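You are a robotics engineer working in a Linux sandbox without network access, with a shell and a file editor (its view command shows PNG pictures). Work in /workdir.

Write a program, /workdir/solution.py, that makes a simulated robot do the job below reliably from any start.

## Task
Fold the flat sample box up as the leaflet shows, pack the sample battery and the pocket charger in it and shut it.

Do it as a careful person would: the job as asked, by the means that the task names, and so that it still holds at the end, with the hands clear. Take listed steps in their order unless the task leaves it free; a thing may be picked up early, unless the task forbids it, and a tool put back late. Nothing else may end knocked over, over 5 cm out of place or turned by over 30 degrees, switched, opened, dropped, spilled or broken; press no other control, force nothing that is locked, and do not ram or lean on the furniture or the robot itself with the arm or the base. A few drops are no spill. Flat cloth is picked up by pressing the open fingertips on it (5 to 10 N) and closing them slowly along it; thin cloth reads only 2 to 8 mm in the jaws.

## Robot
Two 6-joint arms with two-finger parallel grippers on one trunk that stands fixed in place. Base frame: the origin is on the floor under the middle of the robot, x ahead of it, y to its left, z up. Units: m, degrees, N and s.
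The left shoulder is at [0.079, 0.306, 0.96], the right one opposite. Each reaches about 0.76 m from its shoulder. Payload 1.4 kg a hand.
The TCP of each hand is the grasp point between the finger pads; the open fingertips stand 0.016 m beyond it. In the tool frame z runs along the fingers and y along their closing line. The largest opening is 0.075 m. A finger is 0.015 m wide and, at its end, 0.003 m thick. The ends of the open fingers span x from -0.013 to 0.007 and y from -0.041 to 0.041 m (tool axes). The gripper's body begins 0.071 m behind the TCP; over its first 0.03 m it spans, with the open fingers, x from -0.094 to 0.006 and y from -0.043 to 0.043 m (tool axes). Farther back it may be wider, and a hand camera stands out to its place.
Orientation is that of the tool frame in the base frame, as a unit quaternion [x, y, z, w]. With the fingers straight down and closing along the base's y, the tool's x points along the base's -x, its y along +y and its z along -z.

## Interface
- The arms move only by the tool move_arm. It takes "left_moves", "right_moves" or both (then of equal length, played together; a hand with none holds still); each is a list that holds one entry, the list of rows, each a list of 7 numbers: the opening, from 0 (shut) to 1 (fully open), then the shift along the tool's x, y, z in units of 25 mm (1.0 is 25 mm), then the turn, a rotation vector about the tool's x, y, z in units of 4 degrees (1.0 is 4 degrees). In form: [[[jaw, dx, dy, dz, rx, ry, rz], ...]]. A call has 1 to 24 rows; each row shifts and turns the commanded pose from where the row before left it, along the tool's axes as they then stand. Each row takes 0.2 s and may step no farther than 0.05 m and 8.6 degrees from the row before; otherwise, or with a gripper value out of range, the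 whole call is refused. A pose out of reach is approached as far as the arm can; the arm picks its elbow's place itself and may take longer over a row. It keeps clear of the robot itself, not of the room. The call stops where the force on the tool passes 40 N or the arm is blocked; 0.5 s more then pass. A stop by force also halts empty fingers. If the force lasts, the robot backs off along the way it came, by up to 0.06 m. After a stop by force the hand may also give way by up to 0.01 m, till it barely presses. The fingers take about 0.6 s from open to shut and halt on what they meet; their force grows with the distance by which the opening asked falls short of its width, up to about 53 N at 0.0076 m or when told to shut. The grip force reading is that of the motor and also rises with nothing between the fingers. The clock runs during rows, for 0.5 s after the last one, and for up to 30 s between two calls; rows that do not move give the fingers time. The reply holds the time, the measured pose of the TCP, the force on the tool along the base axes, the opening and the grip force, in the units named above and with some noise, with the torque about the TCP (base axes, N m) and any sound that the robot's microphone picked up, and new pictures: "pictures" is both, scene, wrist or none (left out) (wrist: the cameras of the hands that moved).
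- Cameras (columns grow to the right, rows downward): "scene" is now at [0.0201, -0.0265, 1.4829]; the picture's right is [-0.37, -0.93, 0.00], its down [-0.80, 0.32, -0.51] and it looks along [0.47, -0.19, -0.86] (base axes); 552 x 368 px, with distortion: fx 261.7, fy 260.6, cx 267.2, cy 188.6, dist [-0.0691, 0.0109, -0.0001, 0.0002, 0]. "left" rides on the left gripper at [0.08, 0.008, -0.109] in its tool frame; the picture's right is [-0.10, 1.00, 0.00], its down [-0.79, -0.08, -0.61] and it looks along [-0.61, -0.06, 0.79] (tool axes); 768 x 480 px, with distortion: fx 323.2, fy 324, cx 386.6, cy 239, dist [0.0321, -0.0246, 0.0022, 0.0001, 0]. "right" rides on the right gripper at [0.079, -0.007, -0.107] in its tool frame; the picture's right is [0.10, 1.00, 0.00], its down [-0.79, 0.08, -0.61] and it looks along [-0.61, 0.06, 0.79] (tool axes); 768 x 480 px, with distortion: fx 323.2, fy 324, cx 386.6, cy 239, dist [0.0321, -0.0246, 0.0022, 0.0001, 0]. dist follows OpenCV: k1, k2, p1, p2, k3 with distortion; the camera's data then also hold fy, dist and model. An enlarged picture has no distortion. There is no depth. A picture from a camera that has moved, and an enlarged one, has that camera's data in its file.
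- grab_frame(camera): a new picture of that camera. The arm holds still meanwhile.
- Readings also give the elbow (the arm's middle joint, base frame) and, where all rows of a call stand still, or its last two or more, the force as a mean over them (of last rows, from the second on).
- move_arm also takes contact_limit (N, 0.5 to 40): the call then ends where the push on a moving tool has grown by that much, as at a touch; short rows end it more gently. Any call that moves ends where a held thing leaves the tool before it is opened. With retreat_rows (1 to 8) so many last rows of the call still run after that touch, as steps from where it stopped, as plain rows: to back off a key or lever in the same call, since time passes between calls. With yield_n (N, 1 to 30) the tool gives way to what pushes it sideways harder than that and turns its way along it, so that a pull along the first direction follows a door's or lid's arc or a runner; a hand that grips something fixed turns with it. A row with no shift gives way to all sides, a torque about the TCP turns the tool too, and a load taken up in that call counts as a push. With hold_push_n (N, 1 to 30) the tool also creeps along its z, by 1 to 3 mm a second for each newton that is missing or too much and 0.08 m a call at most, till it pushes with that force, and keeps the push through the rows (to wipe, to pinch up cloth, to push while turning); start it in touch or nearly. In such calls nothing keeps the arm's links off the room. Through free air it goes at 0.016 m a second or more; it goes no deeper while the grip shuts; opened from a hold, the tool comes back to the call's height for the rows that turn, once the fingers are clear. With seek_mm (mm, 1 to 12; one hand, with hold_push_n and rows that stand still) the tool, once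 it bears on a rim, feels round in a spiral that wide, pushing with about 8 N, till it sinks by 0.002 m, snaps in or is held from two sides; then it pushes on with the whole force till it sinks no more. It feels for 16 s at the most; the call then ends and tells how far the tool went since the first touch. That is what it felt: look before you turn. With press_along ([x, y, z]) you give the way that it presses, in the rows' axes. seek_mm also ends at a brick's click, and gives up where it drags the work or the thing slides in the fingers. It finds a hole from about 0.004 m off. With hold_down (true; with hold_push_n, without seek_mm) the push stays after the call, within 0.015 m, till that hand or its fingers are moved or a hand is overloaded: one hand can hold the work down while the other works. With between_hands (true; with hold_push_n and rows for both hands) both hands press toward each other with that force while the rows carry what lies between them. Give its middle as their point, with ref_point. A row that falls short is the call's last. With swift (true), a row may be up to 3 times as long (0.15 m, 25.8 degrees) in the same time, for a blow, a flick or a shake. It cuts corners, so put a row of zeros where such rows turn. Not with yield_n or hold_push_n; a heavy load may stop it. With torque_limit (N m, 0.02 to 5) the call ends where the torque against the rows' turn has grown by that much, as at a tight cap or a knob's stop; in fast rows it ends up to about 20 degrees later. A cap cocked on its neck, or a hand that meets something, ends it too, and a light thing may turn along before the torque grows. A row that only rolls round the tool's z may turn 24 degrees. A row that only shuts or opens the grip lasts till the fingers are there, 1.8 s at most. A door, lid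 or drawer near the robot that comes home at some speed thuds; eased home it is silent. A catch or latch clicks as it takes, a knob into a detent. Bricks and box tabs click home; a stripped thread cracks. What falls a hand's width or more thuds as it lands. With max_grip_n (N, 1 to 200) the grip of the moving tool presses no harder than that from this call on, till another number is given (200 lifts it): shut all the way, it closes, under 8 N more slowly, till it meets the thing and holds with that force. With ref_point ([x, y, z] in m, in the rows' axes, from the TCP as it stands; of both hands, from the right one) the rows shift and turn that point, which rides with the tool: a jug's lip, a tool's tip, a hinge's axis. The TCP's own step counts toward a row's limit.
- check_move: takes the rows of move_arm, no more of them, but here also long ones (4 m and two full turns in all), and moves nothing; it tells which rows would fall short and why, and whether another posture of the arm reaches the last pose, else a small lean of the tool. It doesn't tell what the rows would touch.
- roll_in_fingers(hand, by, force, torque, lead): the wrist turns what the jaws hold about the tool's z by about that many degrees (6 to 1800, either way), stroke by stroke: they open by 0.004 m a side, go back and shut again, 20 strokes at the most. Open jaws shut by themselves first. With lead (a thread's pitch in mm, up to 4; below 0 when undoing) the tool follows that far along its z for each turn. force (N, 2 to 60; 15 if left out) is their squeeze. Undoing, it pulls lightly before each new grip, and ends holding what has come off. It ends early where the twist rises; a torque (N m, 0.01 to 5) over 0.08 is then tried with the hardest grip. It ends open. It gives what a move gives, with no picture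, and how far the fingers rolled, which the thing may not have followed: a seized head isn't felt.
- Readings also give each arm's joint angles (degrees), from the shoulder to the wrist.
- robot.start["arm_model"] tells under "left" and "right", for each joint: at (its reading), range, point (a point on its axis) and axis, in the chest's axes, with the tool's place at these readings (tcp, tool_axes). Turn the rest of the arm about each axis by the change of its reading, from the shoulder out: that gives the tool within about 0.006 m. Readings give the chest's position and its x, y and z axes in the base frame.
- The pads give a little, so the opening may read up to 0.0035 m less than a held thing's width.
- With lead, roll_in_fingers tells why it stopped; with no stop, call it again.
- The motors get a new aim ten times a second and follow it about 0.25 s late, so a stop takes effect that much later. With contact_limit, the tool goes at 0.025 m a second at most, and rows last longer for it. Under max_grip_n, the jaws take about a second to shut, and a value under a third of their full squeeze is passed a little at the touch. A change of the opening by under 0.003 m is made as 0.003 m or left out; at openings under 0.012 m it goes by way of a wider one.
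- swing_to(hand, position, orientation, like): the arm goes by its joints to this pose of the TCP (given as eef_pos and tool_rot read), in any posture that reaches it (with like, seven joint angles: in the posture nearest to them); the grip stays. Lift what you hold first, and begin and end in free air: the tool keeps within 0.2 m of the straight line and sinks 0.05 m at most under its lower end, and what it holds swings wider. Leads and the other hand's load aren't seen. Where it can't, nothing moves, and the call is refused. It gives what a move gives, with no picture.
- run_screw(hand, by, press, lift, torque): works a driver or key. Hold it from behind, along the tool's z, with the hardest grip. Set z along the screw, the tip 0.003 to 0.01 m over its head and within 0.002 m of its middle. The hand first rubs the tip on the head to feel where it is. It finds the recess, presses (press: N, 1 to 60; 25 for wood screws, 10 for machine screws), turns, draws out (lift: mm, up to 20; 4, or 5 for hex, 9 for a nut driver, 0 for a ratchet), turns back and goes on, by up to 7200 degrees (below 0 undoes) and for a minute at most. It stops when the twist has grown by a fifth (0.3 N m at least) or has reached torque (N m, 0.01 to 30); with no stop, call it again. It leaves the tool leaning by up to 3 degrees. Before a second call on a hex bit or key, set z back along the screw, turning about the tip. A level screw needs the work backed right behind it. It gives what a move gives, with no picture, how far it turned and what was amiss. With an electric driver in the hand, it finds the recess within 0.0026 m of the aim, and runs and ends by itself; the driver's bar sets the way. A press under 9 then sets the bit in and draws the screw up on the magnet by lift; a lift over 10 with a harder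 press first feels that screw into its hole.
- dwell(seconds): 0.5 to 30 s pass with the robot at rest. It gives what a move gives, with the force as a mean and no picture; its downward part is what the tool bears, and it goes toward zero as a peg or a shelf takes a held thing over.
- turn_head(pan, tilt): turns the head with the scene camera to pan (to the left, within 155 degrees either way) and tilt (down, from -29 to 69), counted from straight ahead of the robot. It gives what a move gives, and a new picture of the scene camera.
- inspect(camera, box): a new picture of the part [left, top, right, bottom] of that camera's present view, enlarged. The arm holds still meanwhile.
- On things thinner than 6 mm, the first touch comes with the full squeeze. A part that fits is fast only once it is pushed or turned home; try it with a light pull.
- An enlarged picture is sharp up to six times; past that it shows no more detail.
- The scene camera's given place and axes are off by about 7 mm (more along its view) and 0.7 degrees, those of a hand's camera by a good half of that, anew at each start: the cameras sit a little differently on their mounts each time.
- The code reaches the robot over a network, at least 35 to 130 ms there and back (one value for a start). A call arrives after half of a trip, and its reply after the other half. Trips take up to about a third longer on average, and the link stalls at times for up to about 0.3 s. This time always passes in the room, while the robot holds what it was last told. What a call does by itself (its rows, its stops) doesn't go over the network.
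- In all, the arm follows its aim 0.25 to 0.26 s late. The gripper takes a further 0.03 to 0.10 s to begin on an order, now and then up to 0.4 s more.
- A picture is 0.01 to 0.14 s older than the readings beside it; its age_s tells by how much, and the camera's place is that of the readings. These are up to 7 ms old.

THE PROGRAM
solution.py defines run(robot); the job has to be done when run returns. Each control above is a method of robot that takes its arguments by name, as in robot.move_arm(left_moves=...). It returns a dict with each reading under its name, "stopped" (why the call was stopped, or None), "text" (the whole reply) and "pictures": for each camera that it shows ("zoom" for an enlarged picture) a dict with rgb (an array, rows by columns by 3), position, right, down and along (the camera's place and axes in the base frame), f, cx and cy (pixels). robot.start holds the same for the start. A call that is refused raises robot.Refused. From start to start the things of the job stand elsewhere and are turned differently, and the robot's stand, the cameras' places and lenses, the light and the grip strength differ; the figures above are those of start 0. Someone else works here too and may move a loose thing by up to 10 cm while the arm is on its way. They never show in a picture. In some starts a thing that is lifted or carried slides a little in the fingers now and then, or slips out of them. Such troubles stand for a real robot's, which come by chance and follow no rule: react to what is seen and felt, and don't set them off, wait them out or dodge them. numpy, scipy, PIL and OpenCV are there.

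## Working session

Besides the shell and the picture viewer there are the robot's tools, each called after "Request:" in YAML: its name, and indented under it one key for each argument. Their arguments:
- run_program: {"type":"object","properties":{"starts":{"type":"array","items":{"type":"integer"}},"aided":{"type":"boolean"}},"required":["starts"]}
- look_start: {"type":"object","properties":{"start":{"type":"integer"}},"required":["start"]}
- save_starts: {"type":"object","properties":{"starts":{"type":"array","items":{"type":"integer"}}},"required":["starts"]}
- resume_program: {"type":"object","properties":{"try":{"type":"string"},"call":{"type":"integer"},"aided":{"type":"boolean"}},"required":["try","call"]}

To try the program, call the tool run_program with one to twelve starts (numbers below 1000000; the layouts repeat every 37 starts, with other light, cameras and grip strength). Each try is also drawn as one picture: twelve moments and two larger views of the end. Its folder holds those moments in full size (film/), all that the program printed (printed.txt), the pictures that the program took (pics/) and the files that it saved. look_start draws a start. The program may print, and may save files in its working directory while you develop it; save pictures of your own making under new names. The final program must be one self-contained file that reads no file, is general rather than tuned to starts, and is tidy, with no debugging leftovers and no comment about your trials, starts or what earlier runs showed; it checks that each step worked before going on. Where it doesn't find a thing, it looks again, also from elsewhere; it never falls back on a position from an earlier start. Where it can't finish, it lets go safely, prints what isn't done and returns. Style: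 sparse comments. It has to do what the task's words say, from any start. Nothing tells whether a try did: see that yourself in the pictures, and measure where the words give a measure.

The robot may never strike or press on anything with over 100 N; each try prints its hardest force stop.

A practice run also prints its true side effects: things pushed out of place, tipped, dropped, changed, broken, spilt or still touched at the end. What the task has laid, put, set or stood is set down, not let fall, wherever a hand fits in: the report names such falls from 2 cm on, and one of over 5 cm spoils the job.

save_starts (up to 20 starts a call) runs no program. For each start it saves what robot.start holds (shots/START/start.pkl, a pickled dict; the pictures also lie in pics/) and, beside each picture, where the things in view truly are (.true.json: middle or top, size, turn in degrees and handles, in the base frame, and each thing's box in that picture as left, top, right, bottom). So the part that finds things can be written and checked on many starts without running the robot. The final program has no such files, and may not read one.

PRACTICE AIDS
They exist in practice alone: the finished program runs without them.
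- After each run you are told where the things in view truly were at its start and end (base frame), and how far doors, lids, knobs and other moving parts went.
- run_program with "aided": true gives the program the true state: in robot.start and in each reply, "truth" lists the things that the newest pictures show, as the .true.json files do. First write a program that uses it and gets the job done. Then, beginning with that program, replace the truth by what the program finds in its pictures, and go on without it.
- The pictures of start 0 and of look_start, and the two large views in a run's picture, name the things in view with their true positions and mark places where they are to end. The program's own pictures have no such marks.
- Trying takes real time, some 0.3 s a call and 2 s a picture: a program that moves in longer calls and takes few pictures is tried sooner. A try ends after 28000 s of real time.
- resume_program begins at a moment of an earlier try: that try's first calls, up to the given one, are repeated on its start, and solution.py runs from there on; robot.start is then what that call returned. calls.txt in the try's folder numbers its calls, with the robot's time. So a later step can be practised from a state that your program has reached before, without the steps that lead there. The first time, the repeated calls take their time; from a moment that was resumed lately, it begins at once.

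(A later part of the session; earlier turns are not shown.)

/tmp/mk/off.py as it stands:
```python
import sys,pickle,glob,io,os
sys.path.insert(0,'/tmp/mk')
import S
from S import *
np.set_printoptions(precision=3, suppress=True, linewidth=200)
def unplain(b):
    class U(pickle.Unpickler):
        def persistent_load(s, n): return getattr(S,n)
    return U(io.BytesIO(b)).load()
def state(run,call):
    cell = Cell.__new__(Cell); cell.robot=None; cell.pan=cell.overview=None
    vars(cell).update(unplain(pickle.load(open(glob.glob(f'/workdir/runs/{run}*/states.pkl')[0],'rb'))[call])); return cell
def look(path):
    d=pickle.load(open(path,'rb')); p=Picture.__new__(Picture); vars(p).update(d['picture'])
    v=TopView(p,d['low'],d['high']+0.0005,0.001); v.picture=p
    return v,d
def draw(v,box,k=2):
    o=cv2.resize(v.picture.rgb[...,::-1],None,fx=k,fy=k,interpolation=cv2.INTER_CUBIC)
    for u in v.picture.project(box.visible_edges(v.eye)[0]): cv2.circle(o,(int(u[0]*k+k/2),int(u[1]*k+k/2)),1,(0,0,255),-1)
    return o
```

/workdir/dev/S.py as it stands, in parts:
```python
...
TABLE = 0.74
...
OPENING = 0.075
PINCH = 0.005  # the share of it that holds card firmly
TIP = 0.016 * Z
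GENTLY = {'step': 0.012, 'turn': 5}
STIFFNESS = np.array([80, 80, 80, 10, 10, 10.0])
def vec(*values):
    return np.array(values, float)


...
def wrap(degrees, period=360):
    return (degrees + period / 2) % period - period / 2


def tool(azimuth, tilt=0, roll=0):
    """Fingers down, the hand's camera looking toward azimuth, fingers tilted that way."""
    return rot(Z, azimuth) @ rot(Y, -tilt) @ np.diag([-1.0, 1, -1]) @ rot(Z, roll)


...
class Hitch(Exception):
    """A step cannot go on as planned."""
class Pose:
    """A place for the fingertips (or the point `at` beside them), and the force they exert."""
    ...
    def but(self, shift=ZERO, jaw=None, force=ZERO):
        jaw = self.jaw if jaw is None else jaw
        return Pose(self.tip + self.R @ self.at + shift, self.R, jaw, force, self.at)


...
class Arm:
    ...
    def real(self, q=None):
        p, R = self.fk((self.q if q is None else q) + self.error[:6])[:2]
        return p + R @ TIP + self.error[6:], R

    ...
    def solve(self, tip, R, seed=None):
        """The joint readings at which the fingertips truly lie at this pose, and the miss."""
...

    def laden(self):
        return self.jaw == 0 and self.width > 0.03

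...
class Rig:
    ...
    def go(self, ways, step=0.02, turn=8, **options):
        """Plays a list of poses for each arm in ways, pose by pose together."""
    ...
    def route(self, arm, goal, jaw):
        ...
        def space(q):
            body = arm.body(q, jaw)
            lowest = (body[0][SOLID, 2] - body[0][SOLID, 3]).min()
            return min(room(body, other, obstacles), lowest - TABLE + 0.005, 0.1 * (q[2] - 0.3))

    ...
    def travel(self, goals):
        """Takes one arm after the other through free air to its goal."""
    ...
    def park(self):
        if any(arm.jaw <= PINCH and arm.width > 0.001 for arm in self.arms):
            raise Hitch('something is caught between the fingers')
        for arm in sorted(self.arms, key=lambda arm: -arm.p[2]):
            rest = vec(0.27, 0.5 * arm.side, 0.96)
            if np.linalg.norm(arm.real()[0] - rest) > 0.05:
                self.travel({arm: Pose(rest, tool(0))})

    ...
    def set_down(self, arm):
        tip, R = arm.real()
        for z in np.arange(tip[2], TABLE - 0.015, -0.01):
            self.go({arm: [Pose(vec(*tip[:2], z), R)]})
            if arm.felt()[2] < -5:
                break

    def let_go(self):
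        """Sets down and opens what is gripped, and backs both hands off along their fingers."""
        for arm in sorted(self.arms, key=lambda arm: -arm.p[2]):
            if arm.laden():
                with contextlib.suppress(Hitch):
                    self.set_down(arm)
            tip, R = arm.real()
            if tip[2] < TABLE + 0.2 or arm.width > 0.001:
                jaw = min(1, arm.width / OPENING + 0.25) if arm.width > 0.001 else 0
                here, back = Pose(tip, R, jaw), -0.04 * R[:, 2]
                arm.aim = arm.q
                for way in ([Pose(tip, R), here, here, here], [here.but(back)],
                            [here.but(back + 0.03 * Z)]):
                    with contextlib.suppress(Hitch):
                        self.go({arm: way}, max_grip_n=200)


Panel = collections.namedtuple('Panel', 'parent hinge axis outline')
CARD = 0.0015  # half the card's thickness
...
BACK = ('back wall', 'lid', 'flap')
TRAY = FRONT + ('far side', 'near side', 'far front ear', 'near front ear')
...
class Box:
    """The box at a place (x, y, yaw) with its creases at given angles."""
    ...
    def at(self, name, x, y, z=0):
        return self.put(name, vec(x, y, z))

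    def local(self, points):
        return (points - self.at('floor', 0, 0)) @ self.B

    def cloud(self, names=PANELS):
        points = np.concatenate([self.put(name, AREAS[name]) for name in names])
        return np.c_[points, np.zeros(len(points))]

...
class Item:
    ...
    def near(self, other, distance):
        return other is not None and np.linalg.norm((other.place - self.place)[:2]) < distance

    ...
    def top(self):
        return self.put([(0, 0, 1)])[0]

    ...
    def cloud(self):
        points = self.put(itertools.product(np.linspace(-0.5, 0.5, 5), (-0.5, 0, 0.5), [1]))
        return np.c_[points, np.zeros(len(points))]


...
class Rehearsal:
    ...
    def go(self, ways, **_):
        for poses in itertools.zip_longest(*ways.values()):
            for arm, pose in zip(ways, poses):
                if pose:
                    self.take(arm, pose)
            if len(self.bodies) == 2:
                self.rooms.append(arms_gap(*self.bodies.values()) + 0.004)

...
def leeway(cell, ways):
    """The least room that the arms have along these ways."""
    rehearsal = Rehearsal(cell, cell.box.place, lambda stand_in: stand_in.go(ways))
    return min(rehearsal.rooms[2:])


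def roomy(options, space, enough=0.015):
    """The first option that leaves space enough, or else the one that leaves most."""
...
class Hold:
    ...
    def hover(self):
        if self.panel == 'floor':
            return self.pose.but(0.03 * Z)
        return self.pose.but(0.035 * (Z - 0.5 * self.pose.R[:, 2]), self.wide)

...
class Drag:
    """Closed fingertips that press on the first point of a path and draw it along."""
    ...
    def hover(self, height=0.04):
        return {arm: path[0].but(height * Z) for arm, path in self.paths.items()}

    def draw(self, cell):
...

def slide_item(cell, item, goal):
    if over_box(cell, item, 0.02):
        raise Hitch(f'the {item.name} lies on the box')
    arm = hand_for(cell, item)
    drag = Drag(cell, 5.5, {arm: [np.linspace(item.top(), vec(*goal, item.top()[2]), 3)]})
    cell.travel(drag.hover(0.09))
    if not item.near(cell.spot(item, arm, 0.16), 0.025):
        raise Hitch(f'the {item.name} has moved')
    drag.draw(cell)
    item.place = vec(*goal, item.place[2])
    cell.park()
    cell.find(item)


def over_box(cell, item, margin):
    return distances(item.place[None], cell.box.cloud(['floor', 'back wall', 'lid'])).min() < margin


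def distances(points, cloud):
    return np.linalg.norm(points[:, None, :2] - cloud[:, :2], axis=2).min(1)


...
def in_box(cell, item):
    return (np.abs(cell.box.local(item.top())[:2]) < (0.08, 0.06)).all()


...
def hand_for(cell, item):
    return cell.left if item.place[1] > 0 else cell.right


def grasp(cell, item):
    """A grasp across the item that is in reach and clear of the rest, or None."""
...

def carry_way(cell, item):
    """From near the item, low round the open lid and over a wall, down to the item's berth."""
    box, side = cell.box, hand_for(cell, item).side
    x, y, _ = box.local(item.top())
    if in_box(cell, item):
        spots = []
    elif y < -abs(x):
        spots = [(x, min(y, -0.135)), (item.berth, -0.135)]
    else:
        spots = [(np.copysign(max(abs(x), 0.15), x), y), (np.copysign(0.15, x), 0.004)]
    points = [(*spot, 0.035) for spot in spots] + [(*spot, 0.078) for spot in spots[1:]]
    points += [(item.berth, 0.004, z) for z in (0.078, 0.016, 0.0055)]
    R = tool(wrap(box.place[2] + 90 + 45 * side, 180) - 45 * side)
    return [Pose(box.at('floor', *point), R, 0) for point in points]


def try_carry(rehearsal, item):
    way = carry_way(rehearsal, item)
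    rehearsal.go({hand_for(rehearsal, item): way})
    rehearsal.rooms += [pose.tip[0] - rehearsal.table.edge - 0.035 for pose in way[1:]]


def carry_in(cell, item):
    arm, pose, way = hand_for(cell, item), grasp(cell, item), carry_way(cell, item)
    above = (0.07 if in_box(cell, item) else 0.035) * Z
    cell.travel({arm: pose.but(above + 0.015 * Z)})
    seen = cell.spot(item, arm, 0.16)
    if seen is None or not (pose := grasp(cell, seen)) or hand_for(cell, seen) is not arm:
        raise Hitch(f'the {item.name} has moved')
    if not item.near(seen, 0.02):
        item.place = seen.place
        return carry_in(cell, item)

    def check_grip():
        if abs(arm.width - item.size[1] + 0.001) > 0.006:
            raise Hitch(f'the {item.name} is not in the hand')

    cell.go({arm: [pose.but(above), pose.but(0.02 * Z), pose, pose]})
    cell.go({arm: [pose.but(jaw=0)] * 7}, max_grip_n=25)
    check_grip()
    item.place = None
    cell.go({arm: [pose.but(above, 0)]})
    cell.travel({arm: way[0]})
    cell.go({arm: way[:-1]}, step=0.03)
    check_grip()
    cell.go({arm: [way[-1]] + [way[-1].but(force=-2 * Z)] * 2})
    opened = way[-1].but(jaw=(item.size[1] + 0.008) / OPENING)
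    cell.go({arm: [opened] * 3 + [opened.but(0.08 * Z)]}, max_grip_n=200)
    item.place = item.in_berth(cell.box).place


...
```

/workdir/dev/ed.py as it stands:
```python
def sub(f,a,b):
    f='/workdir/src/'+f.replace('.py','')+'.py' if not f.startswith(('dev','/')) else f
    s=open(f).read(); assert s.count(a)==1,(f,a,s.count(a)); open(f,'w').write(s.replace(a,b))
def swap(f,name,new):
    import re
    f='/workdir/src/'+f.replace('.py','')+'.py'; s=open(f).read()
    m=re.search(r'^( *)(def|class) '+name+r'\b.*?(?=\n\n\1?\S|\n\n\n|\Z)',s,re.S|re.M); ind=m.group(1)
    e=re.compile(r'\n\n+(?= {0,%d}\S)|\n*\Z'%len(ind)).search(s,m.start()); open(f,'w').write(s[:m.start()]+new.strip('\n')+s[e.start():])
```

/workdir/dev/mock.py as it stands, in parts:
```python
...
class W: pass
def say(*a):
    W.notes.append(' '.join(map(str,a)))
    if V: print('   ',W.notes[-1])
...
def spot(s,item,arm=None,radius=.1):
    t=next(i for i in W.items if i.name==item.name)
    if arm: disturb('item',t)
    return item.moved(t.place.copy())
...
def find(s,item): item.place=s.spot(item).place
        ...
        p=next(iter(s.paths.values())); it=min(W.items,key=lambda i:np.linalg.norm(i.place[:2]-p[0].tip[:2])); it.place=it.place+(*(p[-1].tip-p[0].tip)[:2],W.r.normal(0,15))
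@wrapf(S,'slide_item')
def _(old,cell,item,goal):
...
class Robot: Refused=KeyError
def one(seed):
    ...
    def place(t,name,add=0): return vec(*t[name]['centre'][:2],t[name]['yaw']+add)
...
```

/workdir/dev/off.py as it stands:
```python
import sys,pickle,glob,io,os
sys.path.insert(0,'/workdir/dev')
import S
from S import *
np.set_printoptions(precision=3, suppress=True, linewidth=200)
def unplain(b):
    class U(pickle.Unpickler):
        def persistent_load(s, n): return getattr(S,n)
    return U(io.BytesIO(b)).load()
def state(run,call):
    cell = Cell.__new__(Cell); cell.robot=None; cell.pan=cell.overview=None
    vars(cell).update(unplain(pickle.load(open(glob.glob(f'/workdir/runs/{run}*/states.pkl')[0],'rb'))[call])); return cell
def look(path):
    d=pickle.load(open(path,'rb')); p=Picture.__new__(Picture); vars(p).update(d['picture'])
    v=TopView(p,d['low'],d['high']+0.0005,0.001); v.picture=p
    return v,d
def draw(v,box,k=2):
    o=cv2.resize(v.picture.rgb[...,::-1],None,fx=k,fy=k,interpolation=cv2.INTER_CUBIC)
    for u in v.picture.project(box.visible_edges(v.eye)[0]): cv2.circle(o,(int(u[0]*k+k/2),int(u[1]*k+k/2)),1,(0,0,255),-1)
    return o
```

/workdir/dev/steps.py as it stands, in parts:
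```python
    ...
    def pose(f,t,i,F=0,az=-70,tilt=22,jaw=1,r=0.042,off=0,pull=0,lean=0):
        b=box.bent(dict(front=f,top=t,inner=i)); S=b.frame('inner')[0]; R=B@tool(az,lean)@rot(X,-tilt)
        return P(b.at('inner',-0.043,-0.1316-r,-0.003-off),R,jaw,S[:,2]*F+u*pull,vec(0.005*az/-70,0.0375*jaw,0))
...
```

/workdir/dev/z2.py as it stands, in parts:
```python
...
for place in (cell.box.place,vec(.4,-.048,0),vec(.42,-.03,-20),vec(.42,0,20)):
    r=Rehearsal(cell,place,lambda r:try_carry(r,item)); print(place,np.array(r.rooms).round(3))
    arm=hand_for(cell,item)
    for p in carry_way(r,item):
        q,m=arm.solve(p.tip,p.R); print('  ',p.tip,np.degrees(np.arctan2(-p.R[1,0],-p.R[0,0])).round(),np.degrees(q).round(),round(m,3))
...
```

```bash
cd /workdir/dev; cat > w13.py <<'EOF'
from ed import *
sub('a_arm','''    def laden(self):
''','''    def gripping(self):
        return self.jaw <= PINCH and self.width > 0.001

    def laden(self):
''')
sub('b_rig','if any(arm.jaw <= PINCH and arm.width > 0.001 for arm in self.arms):','if any(arm.gripping() for arm in self.arms):')
swap('b_rig','let_go','''
    def let_go(self):
        """Sets down and opens what is gripped, and backs low hands off along their fingers."""
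        for arm in sorted(self.arms, key=lambda arm: -arm.p[2]):
            if arm.laden():
                with contextlib.suppress(Hitch):
                    self.set_down(arm)
            tip, R = arm.real()
            if tip[2] < TABLE + 0.2 or arm.gripping():
                jaw = min(1, arm.width / OPENING + 0.25) if arm.width > 0.001 else 0
                here, back = Pose(tip, R, jaw), -0.04 * R[:, 2]
                ways = [[here.but(shift)] for shift in (back, back + 0.03 * Z)
                        if arm.solve(tip + shift, R, arm.q)[0][2] > BENT]
                arm.aim = arm.q
                for way in [[Pose(tip, R), here, here, here]] + ways:
                    with contextlib.suppress(Hitch):
                        self.go({arm: way}, max_grip_n=200)
''')
sub('a_arm',"GENTLY = ","BENT = 0.3  # the least bend of an elbow in free air, in radians\nGENTLY = ")
sub('b_rig','0.1 * (q[2] - 0.3))','0.1 * (q[2] - BENT))')
swap('g_job','slide_item','''
def slide_item(cell, item, goal):
    def drag_from(top):
        return Drag(cell, 5.5, {arm: [np.linspace(top, vec(*goal, top[2]), 3)]})

    if over_box(cell, item, 0.02):
        raise Hitch(f'the {item.name} lies on the box')
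    arm = hand_for(cell, item)
    cell.travel(drag_from(item.top()).hover(0.09))
    if not item.near(seen := cell.spot(item, arm, 0.16), 0.045):
        raise Hitch(f'the {item.name} has moved')
    drag = drag_from((2 * seen.top() + item.top()) / 3)
    cell.travel(drag.hover())
    drag.draw(cell)
    item.place = vec(*goal, item.place[2])
    cell.park()
    cell.find(item)
''')
swap('g_job','carry_way','''
def carry_way(cell, item):
    """The room and the poses of a way low round the open lid and over a wall, to the berth."""
    def way(lead, spots):
        points = [(*spot, 0.035) for spot in spots] + [(*spot, 0.078) for spot in spots[1:]]
        points += [(item.berth, 0.004, z) for z in (0.078, 0.016, 0.0055)]
        poses = [Pose(box.at('floor', *point), R, 0) for point in points]
        inboard = min(pose.tip[0] for pose in poses[1:]) - cell.table.edge - 0.035
        return min(leeway(cell, {arm: poses}), inboard, 0.02 + 0.2 * lead), poses

    box, arm = cell.box, hand_for(cell, item)
    R = tool(wrap(box.place[2] + 90 + 45 * arm.side, 180) - 45 * arm.side)
    if in_box(cell, item):
        return way(0, [])
    x, y, _ = box.local(item.top())
    routes = [(sx * x, [(sx * max(sx * x, 0.15), y), (sx * 0.15, 0.004)]) for sx in (1, -1)]
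    routes.append((-y, [(x, min(y, -0.135)), (item.berth, -0.135)]))
    return roomy((way(*route) for route in sorted(routes)[:0:-1]), lambda option: option[0])
''')
swap('g_job','try_carry','''
def try_carry(rehearsal, item):
    space, way = carry_way(rehearsal, item)
    rehearsal.go({hand_for(rehearsal, item): way})
    rehearsal.rooms.append(space)
''')
sub('g_job','grasp(cell, item), carry_way(cell, item)\n','grasp(cell, item), carry_way(cell, item)[1]\n')
EOF
python3 w13.py; cd ..; ./build; cd dev; cat > z4.py <<'EOF'
"""packing only, on the kinematic mock"""
import mock
from mock import *
oldplan=S.plan
def plan(cell):
    W.box=cell.box=Box(vec(max(.4,cell.table.edge+.085),-.048,0),dict(zip(TRAY+BACK+('far wing','near wing','far back ear','near back ear'),(90,81,98,90,90,90,90,32,12,58,90,90,88,88)))); W.clicks=cell.clicks=2
    r=W.r; foot=cell.table.wall[cell.table.wall[:,2]<TABLE+.01]
    for _ in range(3000):
        for it,s in zip(W.items,r.permutation([1,-1])): it.place=vec(r.uniform(.27,.7),s*r.uniform(.12,.52),r.uniform(0,180))
        a,b,c=(t.cloud() for t in [W.box]+W.items)
        if min(distances(p,q).min() for p,q in((a,b),(a,c),(b,c),(np.r_[b,c],foot)))>.035 and min(b[:,0].min(),c[:,0].min())>cell.table.edge+.01 and all(np.hypot(i.place[0]-.06,abs(i.place[1])-.3)<.62 for i in W.items): break
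    say('dist items',[i.place for i in W.items])
    return [oldplan(cell)[5][3:5]]
S.plan=plan
oc=S.carry_in
def carry_in(cell,item):
    sp,way=S.carry_way(cell,item)
    if sp<0.003: say('!! carry room',round(sp*1e3),item.place)
    oc(cell,item)
S.carry_in=carry_in
for a in sys.argv[1:]: one(int(a))
EOF
(timeout 560 python3 z4.py $(seq 20 44) > /tmp/a0 & timeout 560 python3 z4.py $(seq 45 69) > /tmp/a1; wait); cat /tmp/a0 /tmp/a1 | grep -v "dist items" | cut -c1-190
```

```text
20: box [ 0.43  -0.024 -0.842] edge 0.304 foot 0.73 moves 1 slides 1 t 82 h 673.5352 cpu 16 ok
21: box [ 0.471  0.028 -5.554] edge 0.312 foot 0.77 moves 1 slides 0 t 66 h 1219.0612 cpu 10 ok
22: box [ 0.42  -0.16  11.336] edge 0.222 foot 0.64 moves 1 slides 1 t 82 h 1911.6663 cpu 12 ok
23: box [0.363 0.188 3.776] edge 0.216 foot 0.61 moves 2 slides 2 t 117 h 2974.3801 cpu 23 ok
24: box [ 0.421 -0.05   7.37 ] edge 0.256 foot 0.64 moves 1 slides 1 t 79 h 3664.0310 cpu 16 ok
25: box [ 0.381 -0.21  -9.766] edge 0.214 foot 0.63 moves 1 slides 0 t 67 h 4275.5132 cpu 14 ok
26: box [ 0.446  0.124 21.016] edge 0.250 foot 0.70 moves 1 slides 0 t 67 h 4889.4813 cpu 11 ok
27: box [  0.483  -0.132 -13.054] edge 0.220 foot 0.70 moves 1 slides 1 t 80 h 5549.6505 cpu 12 ok
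28: box [ 0.375 -0.031 18.023] edge 0.212 foot 0.64 moves 2 slides 0 t 84 h 6350.8783 cpu 19 ok
29: box [ 0.5    0.056 -4.583] edge 0.268 foot 0.74 moves 1 slides 0 t 68 h 6929.0819 cpu 12 ok
30: box [ 0.395 -0.103  6.853] edge 0.214 foot 0.66 moves 1 slides 1 t 83 h 7662.2367 cpu 15 ok
31: box [  0.49    0.1   -12.541] edge 0.346 foot 0.72 moves 1 slides 1 t 78 h 8258.4921 cpu 13 ok
32: box [ 0.41   0.074 -8.477] edge 0.272 foot 0.68 moves 2 slides 0 t 83 h 9063.7401 cpu 19 ok
33: box [ 0.434  0.068 40.931] edge 0.208 foot 0.67 moves 1 slides 1 t 90 h 9842.3548 cpu 22 ok
      !! carry room 1 [  0.599   0.326 124.687]
34: box [ 0.502 -0.113 -8.608] edge 0.300 foot 0.69 moves 1 slides 1 t 75 h 10487.6919 cpu 12 ok
35: box [ 0.443  0.004 32.477] edge 0.212 foot 0.66 moves 1 slides 1 t 87 h 11254.2194 cpu 20 ok
      !! carry room -6 [ 0.48   0.485 59.225]
36: box [ 0.425  0.086 -4.589] edge 0.260 foot 0.70 moves 2 slides 0 t 77 h 12013.8692 cpu 16 ok
37: box [ 0.522 -0.012 40.179] edge 0.314 foot 0.75 moves 2 slides 1 t 98 h 12827.3281 cpu 20 ok
38: box [  0.373  -0.153 -13.3  ] edge 0.202 foot 0.60 moves 1 slides 2 t 108 h 13681.5038 cpu 13 ok
39: box [ 0.512 -0.141 -6.333] edge 0.260 foot 0.72 moves 4 slides 0 t 113 h 14891.7327 cpu 46 ok
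40: box [  0.468  -0.085 -12.764] edge 0.304 foot 0.73 moves 1 slides 2 t 95 h 15656.1595 cpu 14 ok
41: box [ 0.536 -0.023 25.983] edge 0.312 foot 0.77 moves 1 slides 1 t 83 h 16296.2401 cpu 10 ok
42: box [ 0.433  0.002 36.573] edge 0.222 foot 0.64 moves 1 slides 0 t 66 h 16899.5942 cpu 12 ok
43: box [ 0.413  0.065 15.922] edge 0.216 foot 0.61 moves 1 slides 0 t 64 h 17482.5911 cpu 10 ok
44: box [ 0.438  0.181 -1.881] edge 0.256 foot 0.64 moves 1 slides 0 t 64 h 18044.3736 cpu 13 ok
45: box [ 0.411 -0.101 27.697] edge 0.214 foot 0.63 moves 1 slides 1 t 78 h 611.4393 cpu 13 ok
46: box [  0.474  -0.015 -14.37 ] edge 0.250 foot 0.70 moves 1 slides 0 t 65 h 1195.9211 cpu 11 ok
47: box [ 0.52  -0.199  0.395] edge 0.220 foot 0.70 moves 2 slides 2 t 126 h 2273.3371 cpu 32 ok
48: box [  0.421  -0.029 -14.334] edge 0.212 foot 0.64 moves 1 slides 0 t 70 h 2909.8892 cpu 11 ok
49: box [ 0.52  -0.053 16.181] edge 0.268 foot 0.74 moves 1 slides 0 t 65 h 3461.4599 cpu 11 ok
50: box [  0.415   0.003 -23.193] edge 0.214 foot 0.66 moves 1 slides 1 t 83 h 4200.4119 cpu 14 ok
51: box [ 0.525 -0.038 -5.593] edge 0.346 foot 0.72 moves 1 slides 0 t 70 h 4761.7158 cpu 11 ok
52: box [  0.449  -0.084 -22.902] edge 0.272 foot 0.68 moves 2 slides 2 t 121 h 5815.8042 cpu 22 ok
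53: box [ 0.405  0.135 12.786] edge 0.208 foot 0.67 moves 1 slides 2 t 100 h 6690.4513 cpu 18 ok
54: box [0.409 0.096 3.373] edge 0.300 foot 0.69 moves 1 slides 2 t 95 h 7405.8110 cpu 12 ok
55: box [ 0.414 -0.094 25.166] edge 0.212 foot 0.66 moves 1 slides 0 t 66 h 8020.5813 cpu 12 ok
56: box [  0.412  -0.072 -20.426] edge 0.260 foot 0.70 moves 1 slides 0 t 67 h 8570.7573 cpu 14 ok
57: box [ 0.512  0.    18.638] edge 0.314 foot 0.75 moves 1 slides 1 t 78 h 9158.4008 cpu 10 ok
58: box [ 0.365 -0.042 -6.058] edge 0.202 foot 0.60 moves 1 slides 3 t 113 h 10059.6101 cpu 17 ok
59: box [ 0.438  0.055 25.845] edge 0.260 foot 0.72 moves 2 slides 1 t 93 h 10935.6533 cpu 19 ok
60: box [ 0.414 -0.148  0.209] edge 0.304 foot 0.73 moves 1 slides 1 t 77 h 11615.1539 cpu 12 ok
61: box [ 0.477  0.059 10.827] edge 0.312 foot 0.77 moves 1 slides 2 t 100 h 12397.2781 cpu 13 ok
62: box [  0.36   -0.129 -24.182] edge 0.222 foot 0.64 moves 1 slides 0 t 69 h 13006.3101 cpu 14 ok
63: box [ 0.409 -0.141 18.602] edge 0.216 foot 0.61 moves 2 slides 2 t 121 h 14082.6131 cpu 22 ok
64: box [ 0.457  0.068 -6.974] edge 0.256 foot 0.64 moves 2 slides 0 t 74 h 14789.6818 cpu 18 ok
65: box [  0.359  -0.08  -20.078] edge 0.214 foot 0.63 moves 2 slides 0 t 88 h 15609.5362 cpu 27 ok
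66: box [ 0.5   -0.078 17.143] edge 0.250 foot 0.70 moves 2 slides 0 t 83 h 16394.3186 cpu 26 ok
67: box [ 0.485 -0.138 10.056] edge 0.220 foot 0.70 moves 1 slides 2 t 96 h 17171.3727 cpu 13 ok
68: box [ 0.442 -0.002 13.032] edge 0.212 foot 0.64 moves 1 slides 0 t 64 h 17752.9265 cpu 10 ok
69: box [0.46  0.078 4.893] edge 0.268 foot 0.74 moves 2 slides 0 t 77 h 18520.4108 cpu 17 ok
```

```bash
cd /workdir; cp -r src dev/src_068; ./build ""; awk 'length>100' dev/S.py
```

```text
(no output)
```

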